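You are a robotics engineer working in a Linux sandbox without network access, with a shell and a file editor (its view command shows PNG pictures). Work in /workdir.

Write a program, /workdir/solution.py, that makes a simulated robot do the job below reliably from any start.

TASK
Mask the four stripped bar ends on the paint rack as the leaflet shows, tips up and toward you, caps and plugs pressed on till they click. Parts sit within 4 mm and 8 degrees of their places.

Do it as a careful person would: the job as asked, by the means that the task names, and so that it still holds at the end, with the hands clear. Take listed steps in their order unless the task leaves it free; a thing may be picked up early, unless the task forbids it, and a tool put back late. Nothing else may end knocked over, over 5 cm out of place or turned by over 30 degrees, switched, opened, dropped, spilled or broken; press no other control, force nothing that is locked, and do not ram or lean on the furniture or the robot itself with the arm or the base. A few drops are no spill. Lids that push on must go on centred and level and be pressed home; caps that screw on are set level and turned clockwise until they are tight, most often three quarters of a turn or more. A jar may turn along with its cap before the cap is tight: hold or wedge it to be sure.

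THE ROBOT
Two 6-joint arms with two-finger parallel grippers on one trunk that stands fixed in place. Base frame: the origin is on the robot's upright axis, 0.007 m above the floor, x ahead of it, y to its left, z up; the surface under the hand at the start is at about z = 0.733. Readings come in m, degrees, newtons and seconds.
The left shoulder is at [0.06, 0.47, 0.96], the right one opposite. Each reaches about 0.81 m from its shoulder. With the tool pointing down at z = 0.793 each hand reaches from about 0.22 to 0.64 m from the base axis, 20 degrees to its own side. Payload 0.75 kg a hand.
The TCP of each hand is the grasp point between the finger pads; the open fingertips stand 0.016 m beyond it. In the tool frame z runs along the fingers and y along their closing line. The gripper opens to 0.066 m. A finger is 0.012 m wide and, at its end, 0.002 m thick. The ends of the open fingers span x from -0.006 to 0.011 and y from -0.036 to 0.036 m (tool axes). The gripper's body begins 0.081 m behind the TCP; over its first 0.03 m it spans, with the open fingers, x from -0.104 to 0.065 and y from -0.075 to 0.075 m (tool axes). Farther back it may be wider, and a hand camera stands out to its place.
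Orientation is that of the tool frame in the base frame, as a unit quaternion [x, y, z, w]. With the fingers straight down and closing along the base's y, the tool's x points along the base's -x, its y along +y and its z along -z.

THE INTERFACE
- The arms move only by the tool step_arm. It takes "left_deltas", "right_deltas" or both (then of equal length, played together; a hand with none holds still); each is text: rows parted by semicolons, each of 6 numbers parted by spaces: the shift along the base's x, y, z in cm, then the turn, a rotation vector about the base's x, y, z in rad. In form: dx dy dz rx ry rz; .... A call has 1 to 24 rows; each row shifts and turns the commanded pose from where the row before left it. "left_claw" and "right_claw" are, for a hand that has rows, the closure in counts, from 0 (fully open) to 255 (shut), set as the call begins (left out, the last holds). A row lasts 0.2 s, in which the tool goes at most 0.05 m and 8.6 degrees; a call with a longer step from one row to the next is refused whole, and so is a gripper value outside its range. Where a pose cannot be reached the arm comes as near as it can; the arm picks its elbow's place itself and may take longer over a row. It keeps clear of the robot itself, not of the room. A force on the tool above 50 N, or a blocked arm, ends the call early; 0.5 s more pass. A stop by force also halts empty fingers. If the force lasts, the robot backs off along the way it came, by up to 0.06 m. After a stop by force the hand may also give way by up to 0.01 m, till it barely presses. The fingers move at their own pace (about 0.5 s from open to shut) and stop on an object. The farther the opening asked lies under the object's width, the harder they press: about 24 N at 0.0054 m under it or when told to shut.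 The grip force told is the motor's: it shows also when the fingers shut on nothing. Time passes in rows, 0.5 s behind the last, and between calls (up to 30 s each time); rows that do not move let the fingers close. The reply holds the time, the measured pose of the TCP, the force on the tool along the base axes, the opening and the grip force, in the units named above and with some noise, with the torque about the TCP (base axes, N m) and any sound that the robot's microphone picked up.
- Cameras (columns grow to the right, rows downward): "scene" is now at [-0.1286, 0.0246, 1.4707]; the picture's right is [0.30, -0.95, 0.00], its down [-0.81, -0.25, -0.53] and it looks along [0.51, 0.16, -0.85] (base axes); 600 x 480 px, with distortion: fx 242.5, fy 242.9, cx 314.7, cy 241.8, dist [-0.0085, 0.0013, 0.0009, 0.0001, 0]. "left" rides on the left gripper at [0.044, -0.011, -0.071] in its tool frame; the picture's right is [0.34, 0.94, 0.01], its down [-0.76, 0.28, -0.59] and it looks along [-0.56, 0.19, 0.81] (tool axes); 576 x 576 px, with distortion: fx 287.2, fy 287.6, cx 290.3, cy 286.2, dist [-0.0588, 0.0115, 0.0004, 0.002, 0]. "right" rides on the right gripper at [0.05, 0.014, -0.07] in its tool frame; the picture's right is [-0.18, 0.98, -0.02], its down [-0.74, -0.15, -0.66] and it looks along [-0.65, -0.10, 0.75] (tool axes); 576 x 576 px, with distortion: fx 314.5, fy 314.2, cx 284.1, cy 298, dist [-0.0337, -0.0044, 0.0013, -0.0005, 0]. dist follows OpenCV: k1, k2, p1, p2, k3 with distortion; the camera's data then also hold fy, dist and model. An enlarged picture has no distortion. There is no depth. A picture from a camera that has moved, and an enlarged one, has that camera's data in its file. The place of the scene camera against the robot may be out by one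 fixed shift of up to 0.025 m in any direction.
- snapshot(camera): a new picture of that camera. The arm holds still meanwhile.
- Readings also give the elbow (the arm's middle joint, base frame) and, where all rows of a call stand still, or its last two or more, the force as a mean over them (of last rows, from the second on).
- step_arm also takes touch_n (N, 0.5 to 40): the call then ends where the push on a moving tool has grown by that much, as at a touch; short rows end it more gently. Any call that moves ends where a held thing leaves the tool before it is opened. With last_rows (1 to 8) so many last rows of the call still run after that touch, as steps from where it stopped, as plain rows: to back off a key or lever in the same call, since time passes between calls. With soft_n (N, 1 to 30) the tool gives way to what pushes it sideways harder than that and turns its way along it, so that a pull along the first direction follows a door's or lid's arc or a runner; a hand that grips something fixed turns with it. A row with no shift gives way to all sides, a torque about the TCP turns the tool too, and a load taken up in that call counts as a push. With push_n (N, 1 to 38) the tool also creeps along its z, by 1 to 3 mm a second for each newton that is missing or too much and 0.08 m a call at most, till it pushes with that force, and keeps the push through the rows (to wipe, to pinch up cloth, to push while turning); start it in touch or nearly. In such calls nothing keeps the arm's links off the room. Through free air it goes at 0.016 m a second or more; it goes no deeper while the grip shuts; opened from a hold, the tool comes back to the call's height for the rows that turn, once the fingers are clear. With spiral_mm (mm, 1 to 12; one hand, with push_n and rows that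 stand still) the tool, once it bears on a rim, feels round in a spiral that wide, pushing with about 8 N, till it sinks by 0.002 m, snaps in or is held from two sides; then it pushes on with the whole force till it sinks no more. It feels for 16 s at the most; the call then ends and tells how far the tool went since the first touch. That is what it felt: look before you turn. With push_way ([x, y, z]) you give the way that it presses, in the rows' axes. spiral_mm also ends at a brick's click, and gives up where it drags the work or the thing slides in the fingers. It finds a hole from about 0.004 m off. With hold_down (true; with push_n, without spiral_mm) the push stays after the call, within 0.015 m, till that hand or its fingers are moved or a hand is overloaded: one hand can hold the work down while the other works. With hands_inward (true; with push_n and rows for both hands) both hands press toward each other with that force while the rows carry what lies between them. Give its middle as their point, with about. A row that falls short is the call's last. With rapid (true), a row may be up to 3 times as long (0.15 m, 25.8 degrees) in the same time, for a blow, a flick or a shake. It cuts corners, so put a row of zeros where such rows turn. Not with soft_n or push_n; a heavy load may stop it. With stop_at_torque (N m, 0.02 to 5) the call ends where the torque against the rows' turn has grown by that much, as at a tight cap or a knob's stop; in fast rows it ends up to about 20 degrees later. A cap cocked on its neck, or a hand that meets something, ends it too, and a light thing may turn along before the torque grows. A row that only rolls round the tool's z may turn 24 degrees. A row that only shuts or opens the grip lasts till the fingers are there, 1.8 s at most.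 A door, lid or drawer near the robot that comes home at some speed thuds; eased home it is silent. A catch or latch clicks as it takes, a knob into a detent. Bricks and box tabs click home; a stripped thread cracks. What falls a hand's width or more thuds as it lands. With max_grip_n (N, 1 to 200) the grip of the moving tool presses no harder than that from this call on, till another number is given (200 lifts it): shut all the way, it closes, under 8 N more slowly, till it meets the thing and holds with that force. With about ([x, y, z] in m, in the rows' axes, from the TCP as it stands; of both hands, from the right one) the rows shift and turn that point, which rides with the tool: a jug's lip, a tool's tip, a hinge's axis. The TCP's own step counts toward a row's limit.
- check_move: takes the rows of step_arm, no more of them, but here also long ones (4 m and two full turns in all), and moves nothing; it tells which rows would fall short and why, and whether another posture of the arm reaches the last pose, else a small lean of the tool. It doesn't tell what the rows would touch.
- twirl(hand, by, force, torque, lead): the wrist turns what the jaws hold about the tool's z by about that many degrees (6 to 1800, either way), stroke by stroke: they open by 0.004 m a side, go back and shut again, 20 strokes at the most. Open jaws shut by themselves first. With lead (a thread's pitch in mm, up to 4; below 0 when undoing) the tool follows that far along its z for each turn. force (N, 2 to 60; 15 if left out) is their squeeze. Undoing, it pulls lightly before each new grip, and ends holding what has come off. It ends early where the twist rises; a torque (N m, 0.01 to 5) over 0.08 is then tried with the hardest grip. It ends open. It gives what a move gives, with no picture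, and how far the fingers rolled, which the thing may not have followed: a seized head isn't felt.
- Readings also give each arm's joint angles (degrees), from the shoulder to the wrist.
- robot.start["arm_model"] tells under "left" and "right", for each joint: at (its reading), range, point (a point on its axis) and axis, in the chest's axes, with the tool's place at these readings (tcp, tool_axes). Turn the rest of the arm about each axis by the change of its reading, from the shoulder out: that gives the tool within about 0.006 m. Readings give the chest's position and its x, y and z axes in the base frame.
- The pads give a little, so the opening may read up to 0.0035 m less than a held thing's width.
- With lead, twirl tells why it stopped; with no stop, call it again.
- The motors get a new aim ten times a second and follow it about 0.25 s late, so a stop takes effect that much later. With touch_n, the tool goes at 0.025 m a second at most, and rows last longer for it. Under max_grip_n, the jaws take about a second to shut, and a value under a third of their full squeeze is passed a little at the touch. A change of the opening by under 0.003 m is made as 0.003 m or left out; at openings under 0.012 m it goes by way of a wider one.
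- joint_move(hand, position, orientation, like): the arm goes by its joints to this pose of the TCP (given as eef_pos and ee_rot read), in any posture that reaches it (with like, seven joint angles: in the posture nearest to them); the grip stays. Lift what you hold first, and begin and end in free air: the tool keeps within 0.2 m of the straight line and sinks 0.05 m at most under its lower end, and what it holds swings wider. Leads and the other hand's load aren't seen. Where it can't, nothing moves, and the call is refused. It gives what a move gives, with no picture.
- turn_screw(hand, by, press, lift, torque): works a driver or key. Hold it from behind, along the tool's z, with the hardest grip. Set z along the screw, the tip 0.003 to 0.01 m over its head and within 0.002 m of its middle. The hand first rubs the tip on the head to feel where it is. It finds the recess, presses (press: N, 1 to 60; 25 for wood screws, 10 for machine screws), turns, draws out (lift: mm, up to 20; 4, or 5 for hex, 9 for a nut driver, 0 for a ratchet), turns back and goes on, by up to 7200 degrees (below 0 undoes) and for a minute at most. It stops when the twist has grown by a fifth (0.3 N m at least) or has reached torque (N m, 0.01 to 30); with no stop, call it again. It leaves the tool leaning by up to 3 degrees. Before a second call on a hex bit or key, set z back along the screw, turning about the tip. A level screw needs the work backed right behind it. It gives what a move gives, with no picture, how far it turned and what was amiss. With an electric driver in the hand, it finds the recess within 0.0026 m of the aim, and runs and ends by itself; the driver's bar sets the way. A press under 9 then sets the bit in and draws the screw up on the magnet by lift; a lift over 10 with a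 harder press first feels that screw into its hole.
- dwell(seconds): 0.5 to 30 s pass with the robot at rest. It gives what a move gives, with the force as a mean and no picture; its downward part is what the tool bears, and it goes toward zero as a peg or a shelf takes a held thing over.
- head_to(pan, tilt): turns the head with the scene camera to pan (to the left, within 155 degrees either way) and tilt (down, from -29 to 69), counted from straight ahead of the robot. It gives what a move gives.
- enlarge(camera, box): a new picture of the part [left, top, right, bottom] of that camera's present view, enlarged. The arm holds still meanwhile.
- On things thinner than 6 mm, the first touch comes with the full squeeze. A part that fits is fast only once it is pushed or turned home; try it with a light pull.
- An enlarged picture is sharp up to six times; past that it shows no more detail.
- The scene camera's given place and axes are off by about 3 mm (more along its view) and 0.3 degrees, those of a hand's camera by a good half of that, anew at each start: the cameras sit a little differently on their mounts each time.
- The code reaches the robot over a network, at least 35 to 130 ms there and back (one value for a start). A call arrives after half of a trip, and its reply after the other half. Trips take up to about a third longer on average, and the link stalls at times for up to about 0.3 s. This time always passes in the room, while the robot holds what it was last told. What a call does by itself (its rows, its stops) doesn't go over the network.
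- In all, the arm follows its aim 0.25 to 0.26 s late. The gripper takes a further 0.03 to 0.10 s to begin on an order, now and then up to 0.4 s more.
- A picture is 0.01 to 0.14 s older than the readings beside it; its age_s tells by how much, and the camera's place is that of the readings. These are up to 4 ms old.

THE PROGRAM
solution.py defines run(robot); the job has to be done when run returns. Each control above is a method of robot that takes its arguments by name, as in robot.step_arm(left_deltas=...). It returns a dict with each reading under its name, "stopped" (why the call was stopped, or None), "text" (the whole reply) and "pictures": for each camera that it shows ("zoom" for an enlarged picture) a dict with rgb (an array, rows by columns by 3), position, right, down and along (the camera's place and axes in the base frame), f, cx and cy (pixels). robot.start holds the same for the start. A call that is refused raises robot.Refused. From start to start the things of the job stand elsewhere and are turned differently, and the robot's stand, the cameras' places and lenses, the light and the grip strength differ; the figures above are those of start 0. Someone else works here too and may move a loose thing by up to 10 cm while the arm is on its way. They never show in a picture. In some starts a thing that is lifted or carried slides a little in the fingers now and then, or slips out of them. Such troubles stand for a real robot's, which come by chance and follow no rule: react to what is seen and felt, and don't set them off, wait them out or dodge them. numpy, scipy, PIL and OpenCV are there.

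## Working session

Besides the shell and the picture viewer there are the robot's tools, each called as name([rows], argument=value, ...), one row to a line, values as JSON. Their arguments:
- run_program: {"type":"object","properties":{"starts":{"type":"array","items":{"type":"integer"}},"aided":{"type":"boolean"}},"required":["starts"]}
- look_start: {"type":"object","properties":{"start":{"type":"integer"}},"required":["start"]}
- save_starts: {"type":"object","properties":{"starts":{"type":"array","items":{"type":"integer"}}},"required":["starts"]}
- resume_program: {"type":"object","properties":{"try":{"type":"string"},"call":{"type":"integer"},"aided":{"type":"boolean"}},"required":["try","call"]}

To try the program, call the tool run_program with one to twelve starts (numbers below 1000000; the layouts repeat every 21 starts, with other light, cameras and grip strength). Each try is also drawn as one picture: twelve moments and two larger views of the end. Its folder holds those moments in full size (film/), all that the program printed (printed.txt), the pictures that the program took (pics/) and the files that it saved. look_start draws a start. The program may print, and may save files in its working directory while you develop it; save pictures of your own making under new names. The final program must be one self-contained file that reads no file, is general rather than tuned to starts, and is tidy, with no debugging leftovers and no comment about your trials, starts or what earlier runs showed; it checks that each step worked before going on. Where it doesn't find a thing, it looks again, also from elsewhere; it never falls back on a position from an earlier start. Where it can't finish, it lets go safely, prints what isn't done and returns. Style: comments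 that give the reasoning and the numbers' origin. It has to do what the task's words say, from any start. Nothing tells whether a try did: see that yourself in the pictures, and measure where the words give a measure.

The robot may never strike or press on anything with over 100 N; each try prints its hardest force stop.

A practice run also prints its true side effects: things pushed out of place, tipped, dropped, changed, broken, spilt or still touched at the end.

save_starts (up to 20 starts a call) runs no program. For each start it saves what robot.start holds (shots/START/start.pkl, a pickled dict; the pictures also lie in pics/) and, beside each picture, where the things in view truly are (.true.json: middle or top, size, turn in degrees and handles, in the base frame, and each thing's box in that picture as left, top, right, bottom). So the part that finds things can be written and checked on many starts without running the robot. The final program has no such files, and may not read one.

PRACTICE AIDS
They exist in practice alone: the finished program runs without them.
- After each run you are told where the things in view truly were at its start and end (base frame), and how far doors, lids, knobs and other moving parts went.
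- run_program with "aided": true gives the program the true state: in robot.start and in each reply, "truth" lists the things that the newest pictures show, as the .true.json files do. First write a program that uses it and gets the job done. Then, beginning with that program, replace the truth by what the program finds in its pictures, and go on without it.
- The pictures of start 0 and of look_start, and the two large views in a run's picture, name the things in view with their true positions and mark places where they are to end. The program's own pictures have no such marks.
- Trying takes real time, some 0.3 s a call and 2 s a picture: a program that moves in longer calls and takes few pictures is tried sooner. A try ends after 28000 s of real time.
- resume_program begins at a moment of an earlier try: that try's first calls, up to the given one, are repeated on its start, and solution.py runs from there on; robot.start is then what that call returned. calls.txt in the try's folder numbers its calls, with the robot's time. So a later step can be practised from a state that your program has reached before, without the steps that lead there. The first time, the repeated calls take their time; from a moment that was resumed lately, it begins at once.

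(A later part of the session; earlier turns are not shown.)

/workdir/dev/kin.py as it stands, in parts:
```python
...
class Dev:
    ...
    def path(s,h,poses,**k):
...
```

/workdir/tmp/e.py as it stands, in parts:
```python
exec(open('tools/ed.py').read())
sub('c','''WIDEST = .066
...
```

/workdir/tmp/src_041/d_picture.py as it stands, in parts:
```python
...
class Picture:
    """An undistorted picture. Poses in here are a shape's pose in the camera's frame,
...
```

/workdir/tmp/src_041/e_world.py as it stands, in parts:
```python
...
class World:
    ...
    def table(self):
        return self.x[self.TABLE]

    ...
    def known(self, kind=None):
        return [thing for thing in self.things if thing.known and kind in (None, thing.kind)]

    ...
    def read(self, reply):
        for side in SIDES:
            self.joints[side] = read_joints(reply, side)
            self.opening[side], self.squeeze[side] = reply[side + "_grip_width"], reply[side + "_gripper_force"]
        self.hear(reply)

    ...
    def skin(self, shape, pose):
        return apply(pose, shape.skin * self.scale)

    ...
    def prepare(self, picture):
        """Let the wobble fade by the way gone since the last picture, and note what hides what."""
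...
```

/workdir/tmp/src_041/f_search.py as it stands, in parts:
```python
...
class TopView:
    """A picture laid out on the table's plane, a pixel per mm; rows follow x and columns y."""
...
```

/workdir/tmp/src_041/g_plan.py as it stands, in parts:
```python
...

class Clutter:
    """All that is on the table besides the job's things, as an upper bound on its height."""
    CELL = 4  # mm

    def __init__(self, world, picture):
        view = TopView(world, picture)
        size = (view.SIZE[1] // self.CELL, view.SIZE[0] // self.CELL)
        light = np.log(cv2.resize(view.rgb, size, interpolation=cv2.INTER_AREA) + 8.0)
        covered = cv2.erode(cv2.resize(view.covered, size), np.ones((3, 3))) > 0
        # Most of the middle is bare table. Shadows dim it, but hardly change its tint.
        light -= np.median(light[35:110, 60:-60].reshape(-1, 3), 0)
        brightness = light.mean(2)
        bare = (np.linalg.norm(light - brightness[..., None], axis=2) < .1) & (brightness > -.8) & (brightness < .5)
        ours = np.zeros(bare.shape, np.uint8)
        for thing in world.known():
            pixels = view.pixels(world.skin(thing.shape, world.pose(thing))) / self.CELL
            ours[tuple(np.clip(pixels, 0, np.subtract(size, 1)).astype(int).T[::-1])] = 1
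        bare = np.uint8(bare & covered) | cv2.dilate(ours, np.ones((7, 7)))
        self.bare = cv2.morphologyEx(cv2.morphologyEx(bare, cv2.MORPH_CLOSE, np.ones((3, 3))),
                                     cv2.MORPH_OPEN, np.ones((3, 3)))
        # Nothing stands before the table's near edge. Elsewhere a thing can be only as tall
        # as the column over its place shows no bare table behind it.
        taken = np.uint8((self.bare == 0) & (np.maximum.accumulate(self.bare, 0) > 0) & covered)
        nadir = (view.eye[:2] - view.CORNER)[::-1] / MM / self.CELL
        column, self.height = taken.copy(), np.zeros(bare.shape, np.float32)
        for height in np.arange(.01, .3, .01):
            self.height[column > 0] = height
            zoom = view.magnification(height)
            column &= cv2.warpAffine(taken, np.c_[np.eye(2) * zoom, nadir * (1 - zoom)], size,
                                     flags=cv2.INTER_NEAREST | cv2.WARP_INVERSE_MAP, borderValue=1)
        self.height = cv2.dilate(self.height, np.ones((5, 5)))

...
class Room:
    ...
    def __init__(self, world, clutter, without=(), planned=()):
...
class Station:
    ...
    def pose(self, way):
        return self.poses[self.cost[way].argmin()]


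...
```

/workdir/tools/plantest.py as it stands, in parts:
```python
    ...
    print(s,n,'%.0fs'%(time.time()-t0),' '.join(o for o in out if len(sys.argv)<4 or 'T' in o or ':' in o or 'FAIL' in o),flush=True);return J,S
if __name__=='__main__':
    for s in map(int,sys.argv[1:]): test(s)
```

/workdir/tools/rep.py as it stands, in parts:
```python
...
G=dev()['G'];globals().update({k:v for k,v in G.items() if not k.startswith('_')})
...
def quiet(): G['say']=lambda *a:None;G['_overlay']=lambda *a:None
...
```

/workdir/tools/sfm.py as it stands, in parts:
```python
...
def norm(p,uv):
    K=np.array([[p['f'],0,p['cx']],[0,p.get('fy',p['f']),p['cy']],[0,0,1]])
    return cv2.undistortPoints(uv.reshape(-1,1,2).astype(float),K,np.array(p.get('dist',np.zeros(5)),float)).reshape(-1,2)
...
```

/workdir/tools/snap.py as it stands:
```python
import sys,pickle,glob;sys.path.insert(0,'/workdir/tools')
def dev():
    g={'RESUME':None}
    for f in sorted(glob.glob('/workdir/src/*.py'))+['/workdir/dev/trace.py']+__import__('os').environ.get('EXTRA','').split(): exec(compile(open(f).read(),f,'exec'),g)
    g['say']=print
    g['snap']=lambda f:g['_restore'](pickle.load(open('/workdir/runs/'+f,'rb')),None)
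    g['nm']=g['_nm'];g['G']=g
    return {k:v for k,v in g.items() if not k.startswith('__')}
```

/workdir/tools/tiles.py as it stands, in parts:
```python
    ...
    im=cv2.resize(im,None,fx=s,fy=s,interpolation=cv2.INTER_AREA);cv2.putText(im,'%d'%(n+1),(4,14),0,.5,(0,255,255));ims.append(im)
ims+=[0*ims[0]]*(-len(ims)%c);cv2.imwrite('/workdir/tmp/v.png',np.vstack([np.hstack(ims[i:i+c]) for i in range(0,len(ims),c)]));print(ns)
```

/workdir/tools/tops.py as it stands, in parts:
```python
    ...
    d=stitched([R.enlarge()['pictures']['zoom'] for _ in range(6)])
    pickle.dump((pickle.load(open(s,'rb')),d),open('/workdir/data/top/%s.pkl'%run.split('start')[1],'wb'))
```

```bash
cd /workdir && sed -n 331,650p src/i_job.py; cat tools/rep.py; cat dev/trace.py | head -80
```

```text
        A part that is held off its axis jams like a drawer, so the grip's side is then raised by 3 in 100.
        """
        stalls, jams, before, step = 0, 0, np.inf, 0
        origin = apply(home, point)
        hinge = np.cross(apply(home, PAD) - origin, axis) / (50 * MM)
        while True:
            left = (apply(arm.tool, point) - origin) @ axis
            entered = left < travel - min(5 * MM, .6 * (travel - end))
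            stalled = before - left < .25 * step
            stalls, jams = stalls + stalled, jams + (stalled and entered and left > end + 3 * MM)
            if left < end + .9 * MM or stalls > patience + entered:
                return entered
            before, step = left, min(left - end, 7 * MM if entered else 3.5 * MM)
            goal = frame(origin + axis * (left - step), rot(.03 * jams * hinge)) @ frame(-origin) @ home
            q = arm.correction(goal, point, axis, (1.2 if entered else .6) * MM, .7 * MM)[1]
            arm.follow(arm.wiggle(q, point) if stalled else [q], strain=arm.pushing(-axis * 1.5 * stalls, point))

    def push_in(self, arm, home, point, axis):
        """Push a held plug that has entered its tube on till it clicks.

        A push along its axis would bear the tip down, and the bar end's ring would prise the cap off.
        So the tip is raised by 3.5 mm, to the middle of its play, and pushed nearly level.
        """
        world, home = self.world, shifted(home, EZ * 3.5 * MM)
        snaps = world.snaps[world.at_pin]
        self.slide(arm, home, point, axis, TRAVEL["plug"] * world.scale * MM, MM, 0)
        if world.snaps[world.at_pin] == snaps:
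            arm.bear_on(arm.correction(home, point, axis, MM, MM)[1], -unit(axis * [1, 1, .4]), point,
                        (1.5, 3, 4.5, 6, 8, 10, 12, 15, 18))

    def slide_on(self, arm, thing, number, home, point, axis):
        """Slide a part that is lined up onto its seat; returns whether it is on.

        A part that catches on the rim turns in the fingers, or pushes a bar end aside, while the
        hand goes on as if all were well. So unless it clicks, a picture has to show it entered.
        """
        world, kind, snaps = self.world, thing.kind, self.world.snaps[number]
        travel, end = TRAVEL[kind] * world.scale * MM, let_go_at(world, kind)
        halt = {"bar": travel - 9 * MM, "plug": travel - 4 * MM}.get(kind, end)
        if not self.slide(arm, home, point, axis, travel, halt, PATIENCE[kind]):
            return False
        if kind == "plug" and world.snaps[number] == snaps:
            self.push_in(arm, home, point, axis)
        if world.snaps[number] > snaps:
            return True
        world.jostle(number)
        seat = self.look_at_seat(arm, thing, number)
        place = (inverse(seat) @ world.pose(thing))[:3, 3]
        if np.hypot(*place[:2]) > 3.5 * MM or travel - place[2] < .4 * (travel - halt) - MM * (kind == "collar"):
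            return False
        home, point = self.aim(arm, thing, seat)
        if kind == "bar":
            self.slide(arm, home, point, axis, travel, end, PATIENCE[kind])
        if kind == "collar":  # let go more than about 1.3 mm off centre, it cocks and hangs
            arm.settle(shifted(home, axis * end), point, axis, .6 * MM, 1.3 * MM, tries=10)
        return True

    def mount(self, arm, thing, carry, number):
        world, kind = self.world, thing.kind
        way = way_off(world, kind, carry.end)
        self.bring(arm, thing, carry, way)
        world.at_pin = number
        for _ in range(5):
            there, home, point, axis = self.line_up(arm, thing, number)
            try:
                if there and self.slide_on(arm, thing, number, home, point, axis):
                    break
            except Mishap:
                if not arm.holds:
                    self.let_go(arm, way)
                    raise
            arm.relax()
            arm.back_off(shifted(home, way - axis * 8 * MM))
            world.jostle(number)
        else:
            raise Mishap("the %s doesn't go on" % kind)
        world.put_on_seat(thing, number, spun(world.seat(kind, number), world.pose(thing)))
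        self.let_go(arm, way - axis * let_go_at(world, kind))
        self.inspect(arm, thing)

    def get_at(self, thing, carry, way):
        """Hover over a mounted part; returns the arm, its exact tool pose at the part, and the way back."""
        if not carry.side:
            raise Mishap("no hand can get at a mounted %s" % thing.kind)
        arm, self.world.at_pin = self.arms[carry.side], thing.seat
        return arm, *self.approach(arm, thing, carry, way)

    def take_hold(self, thing, squeeze):
        """Close the fingers on a mounted part, to so many mm under its width; returns what get_at does."""
        planner, room = self.schedule.planners[thing.kind], self.schedule.room([thing])
        way = self.world.seat("plug", thing.seat)[:3, 2] * .03 if thing.kind == "plug" else way_up
        arm, tool, way = self.get_at(thing, planner.carry(planner.stations(room, self.world.pose(thing), way)), way)
        self.descend(arm, tool, way)
        arm.grip((WIDTH[thing.kind] * self.world.scale - squeeze) * MM, gently=squeeze < 5)
        return arm, tool, way

    def press(self, thing):
        """Press a cap or collar down with the fingertips. A grip would squash it.

        A collar that hangs is cocked, and only jams harder under an even push. It drops once its
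        high side is brought down.
        """
        world, kind, number, tip = self.world, thing.kind, thing.seat, TIP_CORNERS[1]
        first, last, uphill = press_stroke(world, thing)
        planner, axis = Planner(world, kind, presses(kind, world.scale)), first[:3, 2]
        proud = world.proud(thing)
        way = way_off(world, kind, first) - axis * (proud - 5 * MM)
        stations = planner.stations(self.schedule.room([thing]), shifted(last, axis * 2 * MM), way)
        for station in stations:
            station.favour(last[:3, 3], uphill)
        carry = planner.carry(stations)
        arm = self.get_at(thing, carry, way)[0]
        if abs(world.proud(thing) - proud) > 3 * MM:
            return  # it has slid meanwhile, and where it is now there may be no room for these fingertips
        if kind == "cap" and self.tries[thing] == 1 and world.is_cocked(thing, 10):
            return  # this second view bears out that it has to be put on anew
        tool, goal = (spun(pose, carry.start) @ inverse(carry.held) for pose in press_stroke(world, thing)[:2])
        arm.line(shifted(tool, axis * 4 * MM), 8 * MM)
        if arm.settle(shifted(tool, axis * 2.5 * MM), tip, axis, (1.5 if kind == "cap" else .8) * MM, 2 * MM):
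            stroke = tool[:3, 3] - goal[:3, 3]
            self.slide(arm, goal, tip, unit(stroke), np.linalg.norm(stroke), 0, 3 if kind == "collar" else 0)
            if kind == "cap" and world.clicks_owed(number) > 0:
                self.snap_on(arm, thing, goal, axis)
        arm.relax()
        arm.line(shifted(goal, way))
        self.inspect(arm, thing)

    def snap_on(self, arm, cap, goal, axis):
        """Bear on a cap till it clicks. One that has clicked before won't need much more than it did then."""
        tip, snaps = TIP_CORNERS[1], self.world.snaps[cap.seat]
        forces = range(3, min(self.snap_force.get(cap, 27), 27) + 7, 3)
        force = arm.bear_on(arm.correction(goal, tip, axis, MM, MM)[1], -axis, tip, forces)
        if self.world.snaps[cap.seat] > snaps:
            self.snap_force[cap] = max(force, self.snap_force.get(cap, 12))

    def remount(self, thing):
        """Lift off a cap or collar that is too cocked to be pressed, and put it on anew; False if no hand can."""
        planner, room, number = self.schedule.planners[thing.kind], self.schedule.room([thing]), thing.seat
        carry = planner.carry(planner.stations(room, self.world.pose(thing)), planner.seat_stations(room, number))
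        if carry.side:
            self.pick(self.arms[carry.side], thing, carry)
            self.mount(self.arms[carry.side], thing, carry, number)
        return bool(carry.side)

    def reseat(self, thing):
        """Take a mounted spindle, bar end or plug again and guide it home."""
        world, kind, number = self.world, thing.kind, thing.seat
        axis = world.seat(kind, number)[:3, 2]
        arm, tool, way = self.take_hold(thing, 3 if kind == "bar" else SQUEEZE[kind])
        pose, proud = world.pose(thing), max(world.proud(thing), 0)
        home = spun(world.seat(kind, number), pose) @ inverse(pose) @ tool
        arm.line(shifted(home, axis * proud), 4 * MM, strain=STILL)
        if kind == "plug":
            self.push_in(arm, home, PAD, axis)
        else:
            self.slide(arm, home, apply(inverse(tool), pose[:3, 3]), axis, proud, 0, PATIENCE[kind])
        self.let_go(arm, way)
        self.inspect(arm, thing)

    def square(self, bar):
        """Turn a mounted bar end square to the rack, between fingers that are too loose to lever it.

        It is taken by its plug if it has one: there the fingers' play makes the smallest angle.
        """
        world, plug = self.world, self.world.mounted("plug", bar.seat)
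        handle = plug if plug and plug.home else bar
        arm, tool, way = self.take_hold(handle, -.5)
        pose = world.pose(handle)
        world.swing(bar.seat, -world.skew(bar))
        goal = world.pose(handle) @ inverse(pose) @ tool
        arm.line(goal, 4 * MM)
        arm.settle(goal, PAD, world.pose(bar)[:3, 1], 2.5 * MM, .4 * MM, tries=4)
        self.let_go(arm, way)
        self.look_at_swing(arm, handle)

    # ---- the whole

    def needs_press(self, thing):
        """Whether a part is on its seat but not home. A cap that has popped may need it anew."""
        world, number = self.world, thing.seat
        if number is None or thing.kind not in CLICKING or not thing.home:
            return number is not None and not thing.home
        plugged = world.mounted("plug", number)
        suspect = thing.kind == "plug" or world.pops[number] or not plugged
        return suspect and world.clicks_owed(number) > 0 and self.tries[thing, world.pops[number]] < (2 if plugged else 4)

    def is_askew(self, thing, degrees):
        return thing.kind == "bar" and thing.seat is not None and abs(self.world.skew(thing)) > degrees * DEG

    def mend(self, thing, degrees):
        """Have another go at a mounted part that isn't home, or off square by over so many degrees.

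        Returns False if it needs none, or has had enough of them.
        """
        world, turns = self.world, self.tries[thing, "turns"]
        if self.needs_press(thing) and self.tries[thing] < 8:
            self.tries.update([thing, (thing, world.pops[thing.seat])])
            limit = 10 if thing.kind == "cap" else 15 if self.tries[thing] == 5 else 40
            if thing.kind not in PRESSED_TOP:
                self.reseat(thing)
            elif not (self.tries[thing] > (thing.kind == "cap") and world.is_cocked(thing, limit) and self.remount(thing)):
                self.press(thing)
        elif self.is_askew(thing, max(degrees, 1 + .4 * turns)) and turns < 8:
            self.tries[thing, "turns"] += 1
            self.square(thing)
        else:
            return False
        return True

    def move_next(self, kind):
        thing, carry, number = self.schedule.next_carry(kind)
        self.tries[thing, "moves"] += 1
        if self.tries[thing, "moves"] > 14:
            raise Mishap("a %s can't be brought to its place" % thing.kind)
        if not carry.side:
            return self.sweep(thing)
        arm = self.arms[carry.side]
        try:
            self.pick(arm, thing, carry)
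            if number is None:
                self.set_down(arm, thing, carry)
            else:
                self.mount(arm, thing, carry, number)
                self.setbacks = 0
        except Mishap:
            self.schedule.planners[thing.kind].shun(carry)
            raise

    def next_step(self):
        """Do the first thing that is still to be done; False if there is none."""
        world = self.world
        for kind in ORDER:
            if any(self.mend(thing, 6) for thing in world.known(kind)):
                return True
            if world.open_seats(kind):
                self.move_next(kind)
                return True
            if kind != ORDER[-1] and not self.tries[kind]:  # each finished step is looked over once
                self.tries[kind] += 1
                self.take_stock()
                return True
        self.take_stock()
        # A bar end that is a degree off square has its plug 2 mm out of place.
        return any(world.open_seats(kind) for kind in ORDER) or any(self.mend(thing, 1) for thing in world.known())

    def put_away(self, arm, thing):
        """Set a held part down on a free spot: upright if the hand can, else as it is held."""
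        world, kind, pose = self.world, thing.kind, self.world.pose(thing)
        ways = Ways((inverse(arm.tool) @ pose)[None], np.zeros(1), [arm.parted])
        planner, room = Planner(world, kind, ways, [arm.side]), self.schedule.room(done=ORDER)
        for poses in (upright_poses(kind), *halfway_poses(world, thing), lying(world, kind, EZ * 4 * MM, -pose[2, :3], 45)):
            carry = planner.to_table(room, poses)
            if carry.side:
                return self.set_down(arm, thing, carry)
        raise Mishap("there is no place to set the %s down" % kind)

    def free_hands(self):
        world = self.world
        for arm in self.arms.values():
            arm.relax()
            thing = world.held(arm.side)
            if thing and arm.holds:
                self.put_away(arm, thing)
            elif thing:
                world.lose(thing)
            # Broken off at a part, the fingers may still grip it, reach under it or be wedged on it.
            if arm.asked < arm.parted or world.squeeze[arm.side] > 5:
                arm.grip(max(arm.parted, arm.opening + 8 * MM))

    def undone(self):
        """What is still amiss, in words."""
        world = self.world
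        faults = ["no %s on pin %d" % (kind, number + 1) for kind in ORDER for number in world.open_seats(kind)]
        faults += ["the %s on pin %d is out of place" % (thing.kind, thing.seat + 1) for thing in world.known()
                   if thing.seat is not None and (not thing.home or self.is_askew(thing, 4))]
        return faults + ["a click is missing on pin %d" % (number + 1) for number in range(4) if world.clicks_owed(number) > 0]

    def work(self):
        """Go through the job. After each mishap, free the hands, see how things stand and go on from there."""
        for _ in range(40):
            try:
                if self.schedule:
                    self.free_hands()
                    self.take_stock()
                else:
                    self.get_to_know()
                while self.next_step():
                    pass
                return
            except (Mishap, self.robot.Refused) as mishap:
                print("Setback:", mishap)
                self.setbacks += 1
                if self.setbacks > 7:
                    return

    def finish(self):
        for _ in range(3):
            with suppress(Mishap, self.robot.Refused):
                self.free_hands()
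                self.park(*SIDES)
                break
        faults = self.undone()
        print("Not done: " + "; ".join(faults) if faults else "All four bar ends are masked.")


def run(robot):
    cv2.setNumThreads(1)
    job = Job(robot)
    try:
        job.work()
    finally:
        job.finish()
# offline: J,args=at('020_start7','inspect0479') -> Job with the current code, fed by the recorded try
import sys,os,pickle,glob;sys.path.insert(0,'/workdir/tools')
from snap import *
from replay import Play
G=dev()['G'];globals().update({k:v for k,v in G.items() if not k.startswith('_')})
os.makedirs('/workdir/tmp/o',exist_ok=True);os.chdir('/workdir/tmp/o')
def quiet(): G['say']=lambda *a:None;G['_overlay']=lambda *a:None
def at(run,name):
    f='/workdir/data/rep/%s/%s.pkl'%(run,name);S=pickle.load(open(f if os.path.exists(f) else '/workdir/runs/%s/%s.pkl'%(run,name),'rb'));J=G['_restore'](S,Play(run,S['n']))
    return J,[J.arms[a] if isinstance(a,str) else J.world.things[a] if isinstance(a,int) else a for a in S.get('args',[])]


# ================================================================ development tracing
import pickle as _pk, time as _tm, traceback as _tb
np.set_printoptions(suppress=True, linewidth=220)
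class _D: n=0; job=None; depth=0; clock=0; log=[]
def say(*a): print('%4d %6.1f '%(_D.n,_D.clock)+'  '*_D.depth,*a,file=open('say.txt','a'))
def _nm(t): return '%s%d'%(t.kind,(t.slot.start-56)//6%4)
def _tw(t): return '%s %s'%((t[:3]/MM).round(1),(t[3:]/DEG).round(1))
def _s(a):
    if isinstance(a,Thing): return _nm(a)
    if isinstance(a,Arm): return a.side
    if isinstance(a,Carry): return 'carry(%s %.1f pitch %.0f from %s to %s)'%(a.side,a.cost,np.degrees(np.arctan2(-a.held[0,2],-a.held[2,2])),a.start[:3,3].round(3),a.end[:3,3].round(3)) if a.side else 'none'
    if isinstance(a,(tuple,list)): return '('+','.join(_s(x) for x in a)+')'
    if isinstance(a,np.ndarray): return str(a[:3,3].round(4)) if a.shape==(4,4) else str(a.round(3)) if a.size<7 else '..'
    if isinstance(a,float): return '%.4g'%a
    if isinstance(a,(Picture,dict)): return '.'
    return str(a)
class _Robot:
    def __init__(s,r): s._r=r; s.start=r.start; s.Refused=r.Refused
    def __getattr__(s,name):
        def f(**k):
            r=getattr(s._r,name)(**k);_D.n+=1;_D.clock=r.get('clock',_D.clock);_D.log.append((name,k,{a:b for a,b in r.items() if a not in('pictures','truth')}))
            if 'truth' in r: _D.truth=r['truth']
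            if name=='step_arm':
                ex=[l for l in r['text'].split('\n') if not l.startswith(('left_','right_','clock','chest','head','truth')) and 'joints allow a turn' not in l and 'stops so far' not in l]
                if ex or r['stopped']: say('!!',r['stopped'],ex)
            return r
        return f
def _wrap(cls,name,after=None,quiet=False):
    if not hasattr(cls,name): return
    f=getattr(cls,name)
    def g(self,*a,**k):
        if not quiet: say(name,*[_s(x) for x in a])
        _D.depth+=not quiet;n0=_D.n;t0=_tm.process_time()
        try: r=f(self,*a,**k)
        except Mishap as e:
            if not hasattr(e,'said'): e.said=1;say('MISHAP',e)
            raise
        finally: _D.depth-=not quiet
        if after: after(self,r,a,k,_D.n-n0,_tm.process_time()-t0)
        return r
    setattr(cls,name,g)
def _overlay(W,p,seen,tag=''):
    im=(255*(p.rgb/255.)**.75).astype(np.uint8)
    for t in W.known():
        if any(c[0] is t for c in p.covers):
            for u in p.outline(t.shape,W.expected(p,t)[0],t)[1]: cv2.circle(im,tuple(int(a) for a in u*16),10 if p.camera=='scene' else 18,(0,255,0) if t in seen else (255,0,255),-1,cv2.LINE_AA,4)
    cv2.imwrite('o%04d%s.jpg'%(_D.n,tag),im[:,:,::-1],[cv2.IMWRITE_JPEG_QUALITY,88])
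_obs=World.observe
def _observe(W,p,things,*a,**k):
    x0=W.x.copy();seen=_obs(W,p,things,*a,**k);miss=[_nm(t) for t in things if t not in seen and W.in_view(p,t) is not None]
    say('see',p.camera,' '.join('%s:%.0f/%.0f'%(_nm(t),s.quality*100,(s.misfit(W.expected(p,t)[0])**2).sum()) for t,s in seen.items()),'MISS '+','.join(miss) if miss else '',*(['wob',_tw(W.x[W.WOBBLE[p.camera]])] if p.camera!='scene' else []),*['| %s moved %s'%(_nm(t),_tw((W.x-x0)[t.slot])) for t in seen if t.hand or np.abs((W.x-x0)[t.slot][:3]).max()>.7*MM and _D.n>45])
    _overlay(W,p,seen);return seen
World.observe=_observe
def _F(a): return 'F %s w %.1f/%.1f'%(np.array(a.reply[a.side+'_ft_force']),a.opening/MM,a.reply[a.side+'_gripper_force'])
_wrap(Arm,'settle',lambda s,r,a,k,n,t:say('settle',n,_tw(twist_between(a[0],s.tool)),'q',(s.q/DEG).round()),True)
_wrap(Arm,'line',lambda s,r,a,k,n,t:say('line',a[0][:3,3].round(4),_tw(twist_between(a[0],s.tool)),_F(s)),True)
_wrap(Arm,'grip',lambda s,r,a,k,n,t:say('grip %.1f'%(a[0]/MM),_F(s)),True)
_wrap(Job,'travel',lambda s,r,a,k,n,t:say('travel',a[0].side,a[1][:3,3].round(3),_tw(twist_between(a[1],a[0].tool)),'q',(a[0].q/DEG).round(),'cpu %.1f'%t),True)
_wrap(Job,'inspect',lambda s,r,a,k,n,t:say('inspect',_nm(a[1]),'proud %.1f'%(s.world.proud(a[1])/MM),'home',a[1].home,'owed',s.world.clicks_owed(a[1].seat),'skew',[round(float(s.world.skew(b)/DEG),1) for b in s.world.known('bar') if b.seat==a[1].seat]),True)
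_wrap(World,'sight',lambda s,r,a,k,n,t:say('sight',_nm(a[1]),r and 'q %.2f #%d/%d'%(r.quality,r.choice,len(a[2])),r and _tw(both(s.pose(a[1]).T)@twist_between(s.pose(a[1]),s.from_picture(a[0],r.pose)))) or setattr(_D,'pic',a[0]),True)
_wrap(Job,'look_at_held',lambda s,r,a,k,n,t:say('held',_nm(a[1]),_tw(s.world.x[a[1].slot]),'w %.1f'%(a[0].opening/MM)),True)
def _trail(name,fmt):
    cls=Job if hasattr(Job,name) else Arm;f=getattr(cls,name)
    def g(self,*a,**k):
        arm=a[0] if cls is Job else self;out=[];snd=arm.send
        def send(*b,**kk):
            try: snd(*b,**kk)
            finally: out.append(fmt(arm,a))
        arm.send=send
        try: return f(self,*a,**k)
        finally: del arm.send;say(name,' '.join(out))
    setattr(cls,name,g)
def _off(arm,home,point,axis): d=(apply(arm.tool,point)-apply(home,point))/MM;return '%.1f/%.1f'%(d@axis,np.linalg.norm(d-(d@axis)*axis))
_trail('slide',lambda arm,a:_off(arm,*a[1:4])+'*'*int(arm.strain.any()))
_trail('bear_on',lambda arm,a:_off(arm,arm_pose(arm.side,a[0])[0],a[2],-a[1])+':%.0fN'%(-np.array(arm.reply[arm.side+'_ft_force'])@a[1]))
for _n in('pick','free_hands','search_by_hand','put_away','sweep','set_down','mount','press','get_to_know','overview','take_stock','reseat','remount','square'): _wrap(Job,_n)
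_wrap(Schedule,'next_carry',lambda s,r,a,k,n,t:say('PLAN',_s(r),'cpu %.1f'%t),True)
_wrap(Job,'get_to_know',lambda s,r,a,k,n,t:say('known',len(s.world.known()),'off',(s.world.x[:12]/DEG).round(2),'sd',(np.sqrt(np.diag(s.world.P))[:12]/DEG).round(2),'z %.4f k %.4f'%(s.world.table,s.world.scale)) or cv2.imwrite('clutter.png',np.vstack([s.clutter.bare[::-1,::-1]*255,np.uint8(np.sqrt(s.clutter.height[::-1,::-1]/.3)*255)])),True)
```

```bash
cd /workdir && export OMP_NUM_THREADS=1 && cat > tools/clut.py <<'EOF'
# clut.py scale cols start[:x0,x1,y0,y1]... : top view and clutter heights -> tmp/v.png
import sys;sys.path.insert(0,'/workdir/tools')
from rep import *
quiet()
def load(n):
    S,d=pickle.load(open('/workdir/data/top/%s.pkl'%n,'rb'));J=G['_restore'](S,None);p=Picture("scene",d);J.world.prepare(p);return J,p
if __name__=='__main__':
    sc,cols=float(sys.argv[1]),int(sys.argv[2]);ims=[]
    for a in sys.argv[3:]:
        n,*b=a.split(':');J,p=load(n);V=TopView(J.world,p);C=Clutter(J.world,p)
        im=(255*(V.rgb/255.)**.8).astype(np.uint8);h=cv2.resize(C.height,V.SIZE[::-1],interpolation=cv2.INTER_NEAREST);bare=cv2.resize(C.bare,V.SIZE[::-1],interpolation=cv2.INTER_NEAREST)
        for m,c in((bare==0,(255,0,255)),(h>0,(0,255,0)),(h>.025,(0,0,255)),(h>.06,(255,0,0))):
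            cv2.drawContours(im,cv2.findContours(np.uint8(m),cv2.RETR_LIST,cv2.CHAIN_APPROX_NONE)[0],-1,c,1)
        if b:
            x0,x1,y0,y1=map(float,b[0].split(','));im=im[int(x0*1000-160):int(x1*1000-160),int(y0*1000+640):int(y1*1000+640)]
        else: im=im[:560,90:-90]
        im=cv2.resize(np.ascontiguousarray(im[::-1,::-1]),None,fx=sc,fy=sc,interpolation=cv2.INTER_AREA if sc<1 else cv2.INTER_LINEAR);cv2.putText(im,n,(4,16),0,.6,(255,255,255),2);ims.append(im)
    H,W=max(i.shape[0] for i in ims),max(i.shape[1] for i in ims);ims=[np.pad(i,((0,H-i.shape[0]),(0,W-i.shape[1]),(0,0))) for i in ims];ims+=[ims[0]*0]*(-len(ims)%cols)
    cv2.imwrite('/workdir/tmp/v.png',np.vstack([np.hstack(ims[i:i+cols]) for i in range(0,len(ims),cols)])[:,:,::-1])
EOF
timeout 200 python -u tools/clut.py 0.9 2 431 437 436 439
```

```text
(no output)
```

View /workdir/tmp/v.png

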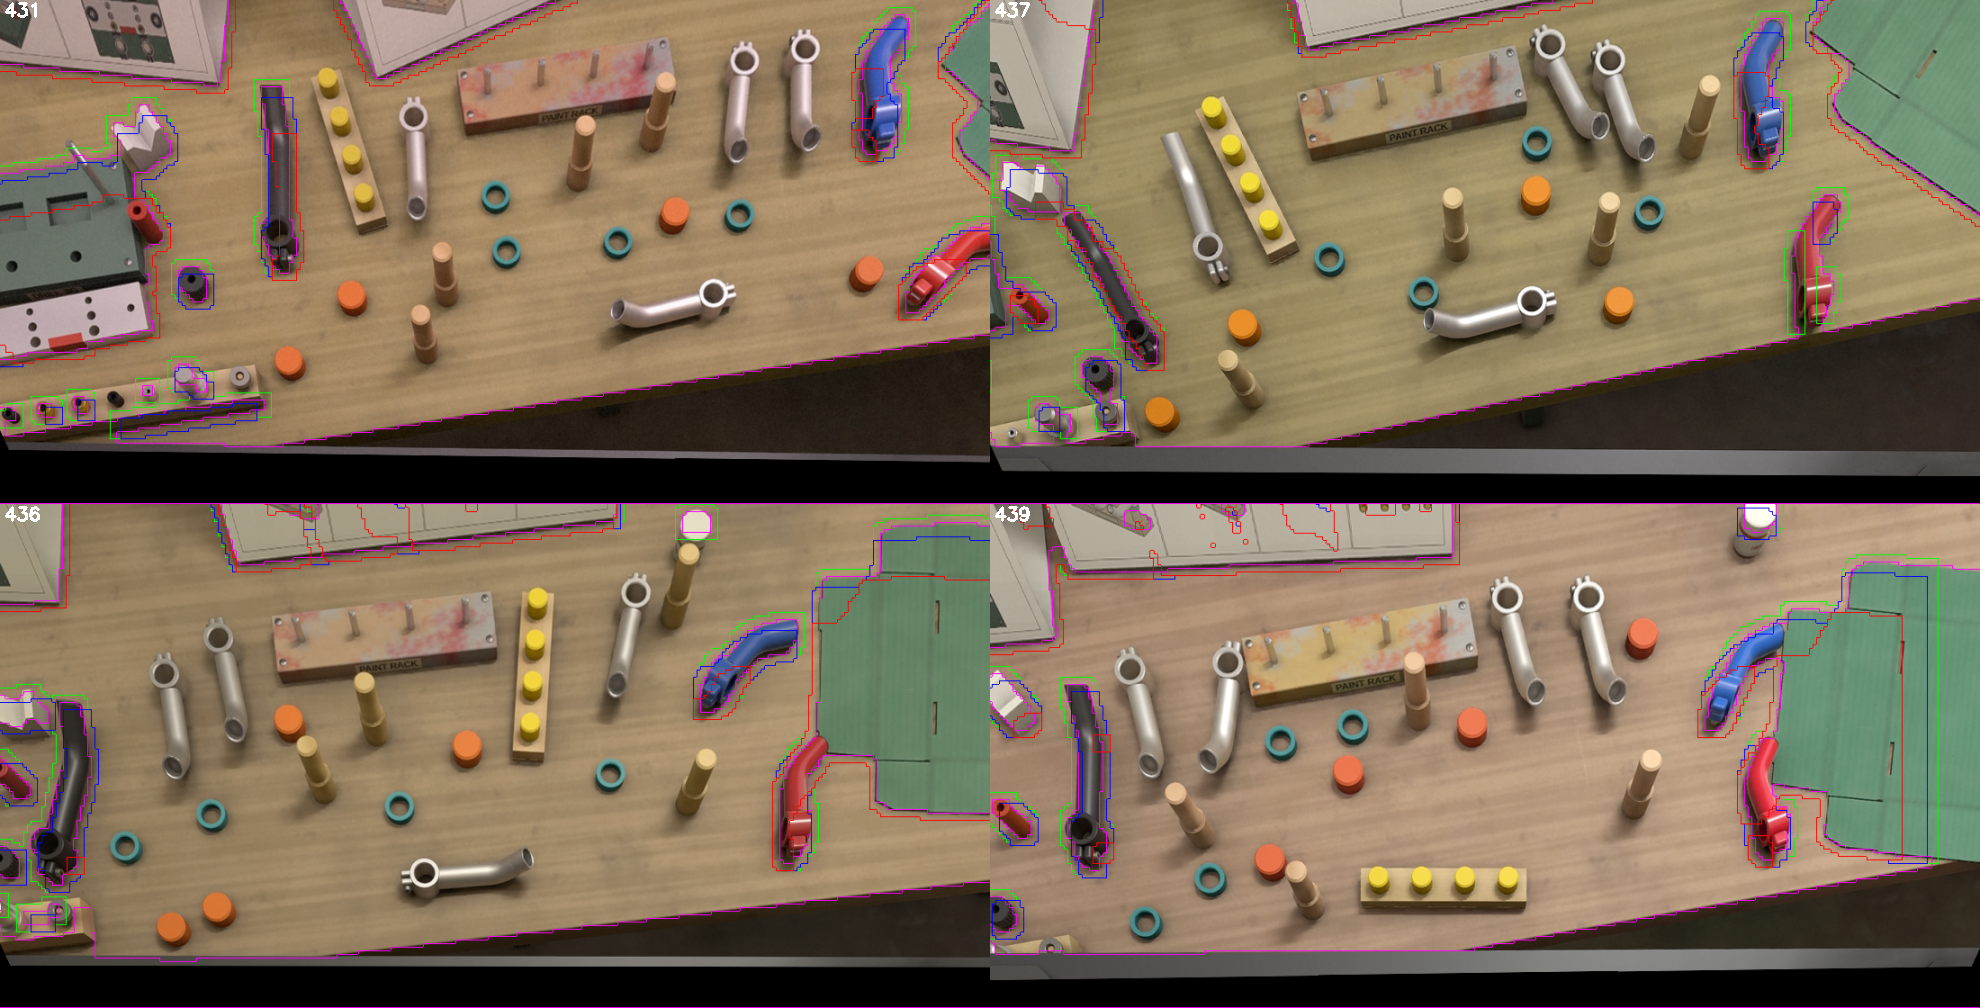

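```bash
cd /workdir && export OMP_NUM_THREADS=1 && sed -n 1,30p src/d_picture.py && cat > tmp/edg.py <<'EOF'
import sys;sys.path.insert(0,'/workdir/tools')
from clut import *
ims=[]
for n in sys.argv[1:]:
    J,p=load(n);V=TopView(J.world,p)
    L=cv2.GaussianBlur(np.log(V.rgb.mean(2)+20.),(0,0),1.2)
    g=np.hypot(*np.gradient(L));m=np.median(g[140:440,240:-240]);print(n,m.round(4),np.percentile(g[140:440,240:-240],[60,70]).round(4))
    im=(255*(V.rgb/255.)**.8).astype(np.uint8)//2
    im[g>.015]=(0,0,255);im[g>.025]=(0,255,0);im[g>.04]=(255,255,255)
    ims.append(im[:560,190:-90][::-1,::-1])
cv2.imwrite('/workdir/tmp/v.png',np.vstack([np.hstack(ims[i:i+2]) for i in range(0,len(ims),2)])[:,:,::-1])
EOF
timeout 200 python -u tmp/edg.py 431 437 436 439
```

```text
# ---------------------------------------------------------------- pictures

def edge_field(image):
    """Direction of the colour edge at each pixel, as (cos, sin) of twice its normal's angle.

    The length saturates toward 1 from about 2.5 grey levels a pixel, a few times the grain,
    so that faint and strong edges count alike and clutter averages out to zero.
    """
    smooth = cv2.GaussianBlur(image.astype(np.float32), (0, 0), .8)
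    gx = cv2.Sobel(smooth, -1, 1, 0, scale=1 / 8)
    gy = cv2.Sobel(smooth, -1, 0, 1, scale=1 / 8)
    xx, yy, xy = (cv2.transform(g, np.ones((1, 3))) for g in (gx * gx, gy * gy, gx * gy))
    norm = xx + yy + 3 * 2.5 ** 2
    return (xx - yy) / norm, 2 * xy / norm


def sample(image, pixels):
    """Image values at pixel positions of any shape (..., 2)."""
    grid = pixels.reshape(len(pixels), -1, 2).astype(np.float32)
    values = cv2.remap(image, grid, None, cv2.INTER_LINEAR, borderMode=cv2.BORDER_REPLICATE)
    return values.reshape(pixels.shape[:-1] + image.shape[2:])


def peaks(scores, floor, apart):
    """Local maxima above floor as (score, column, row), best first."""
    top = cv2.dilate(scores, np.ones((2 * apart + 1,) * 2))
    rows, columns = np.nonzero((scores >= top) & (scores > floor))
    return sorted(zip(scores[rows, columns], columns, rows), reverse=True)


431 0.0106 [0.0135 0.0181]
437 0.0105 [0.0136 0.019 ]
436 0.0096 [0.0124 0.0171]
439 0.0094 [0.0123 0.0173]
```

View /workdir/tmp/v.png

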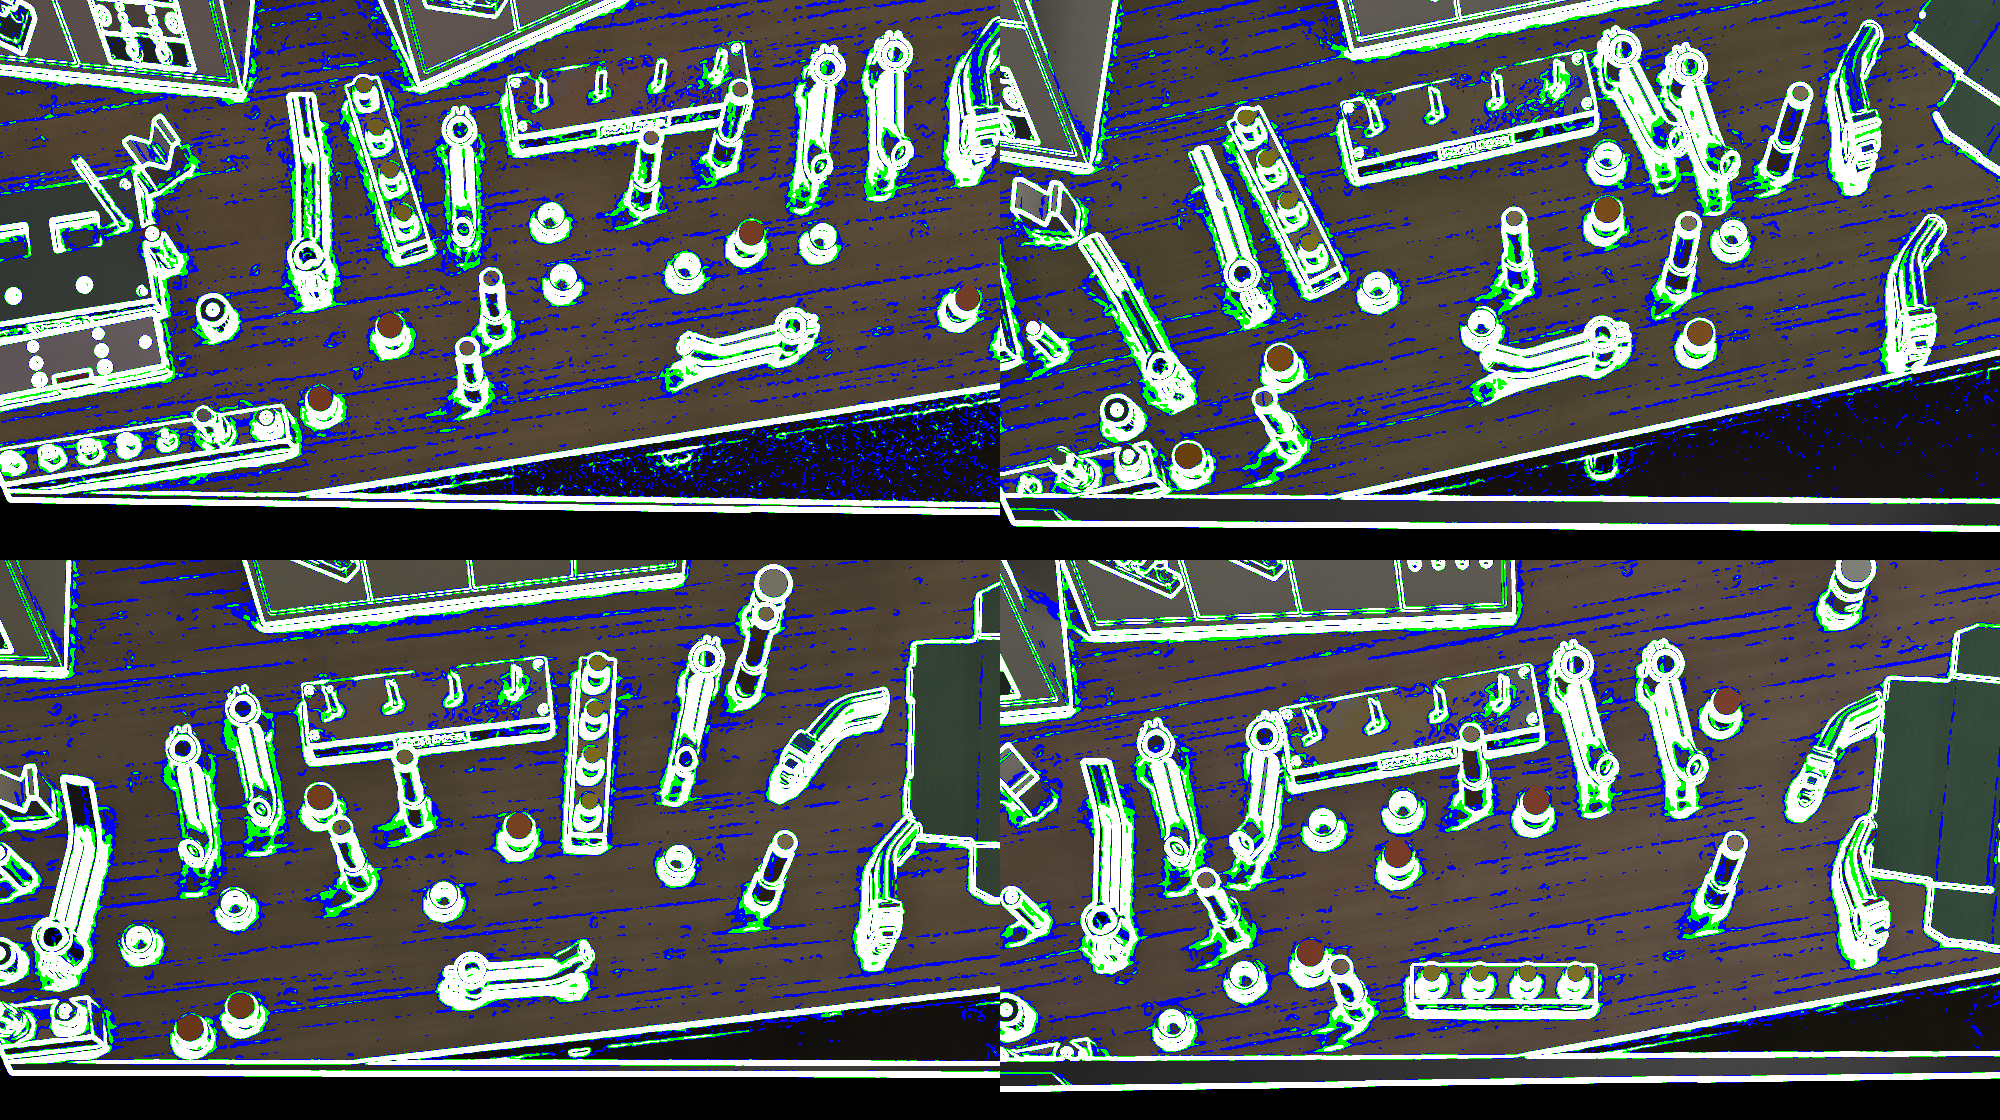

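```bash
cd /workdir && export OMP_NUM_THREADS=1 && cat tools/ed.py && cat > tmp/e1.py <<'EOF'
exec(open('tools/ed.py').read())
s=open('src/g_plan.py').read()
a=s.index('    def __init__(self, world, picture):\n        view = TopView');b=s.index('        nadir = ')
s=s[:a]+'''    def __init__(self, world, picture):
        view = TopView(world, picture)
        size = (view.SIZE[1] // self.CELL, view.SIZE[0] // self.CELL)
        covered = cv2.erode(cv2.resize(view.covered, size), np.ones((3, 3))) > 0
        others = np.ones(covered.shape, np.uint8)
        for thing in world.known():
            pixels = view.pixels(world.skin(thing.shape, world.pose(thing))) / self.CELL
            others[tuple(np.clip(pixels, 0, np.subtract(size, 1)).astype(int).T[::-1])] = 0
        away = cv2.distanceTransform(others, cv2.DIST_C, 3) * self.CELL  # mm from the job's things
        # Most of the middle is bare table. Shadows dim it, but hardly change its tint.
        light = np.log(cv2.resize(view.rgb, size, interpolation=cv2.INTER_AREA) + 8.0)
        light -= np.median(light[35:110, 60:-60].reshape(-1, 3), 0)
        brightness = light.mean(2)
        plain = (np.linalg.norm(light - brightness[..., None], axis=2) < .1) & (brightness > -.8) & (brightness < .5)
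        # A wooden thing shows only by its edges. The grain changes the brightness by under 3 % a mm,
        # and the shadows of the job's things end within 3 cm of them.
        slope = np.hypot(*np.gradient(cv2.GaussianBlur(np.log(view.rgb.mean(2) + 20), (0, 0), 1.2)))
        edges = cv2.resize(np.float32(slope > .04), size, interpolation=cv2.INTER_AREA) > .4
        patches = cv2.connectedComponents(solid(edges & covered & (away > 12), 4))[1]
        busy = np.isin(patches, patches[away > 32]) & (patches > 0)
        self.bare = solid(plain & covered & ~busy | (away <= 12), 3)
        # What shows plain before the table's near edge is floor. Elsewhere a thing can be only as
        # tall as the column over its place shows no bare table behind it.
        taken = np.uint8(busy | (self.bare == 0) & (np.maximum.accumulate(self.bare, 0) > 0) & covered)
'''+s[b:]
s=s.replace('''class Clutter:''','''def solid(mask, width):
    """A mask without the gaps, and then the slivers, that are under so many cells wide."""
    square = np.ones((width, width))
    return cv2.morphologyEx(cv2.morphologyEx(np.uint8(mask), cv2.MORPH_CLOSE, square), cv2.MORPH_OPEN, square)


class Clutter:''').replace('(away > 12), 4))','(away > 12), 5))')
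open('src/g_plan.py','w').write(s)
EOF
python tmp/e1.py; timeout 200 python -u tools/clut.py 0.9 2 431 437 436 439
```

```text
def sub(f,a,b):
    import glob
    f=glob.glob('/workdir/src/'+f+'_*.py')[0] if len(f)==1 else f
    s=open(f).read();assert s.count(a)==1,(f,a,s.count(a));open(f,'w').write(s.replace(a,b))
def between(f,a,z,b):
    import glob
    f=glob.glob('/workdir/src/'+f+'_*.py')[0] if len(f)==1 else f
    s=open(f).read();assert s.count(a)==1,(f,a,s.count(a));i=s.index(a);j=s.index(z,i+1) if z else len(s);open(f,'w').write(s[:i]+b+s[j:])Traceback (most recent call last):
  File "/workdir/tools/clut.py", line 10, in <module>
    n,*b=a.split(':');J,p=load(n);V=TopView(J.world,p);C=Clutter(J.world,p)
                                                         ~~~~~~~^^^^^^^^^^^
  File "/workdir/src/g_plan.py", line 38, in __init__
    column, self.height = taken.copy(), np.zeros(bare.shape, np.float32)
                                                 ^^^^
NameError: name 'bare' is not defined. Did you mean: 'self.bare'?
```

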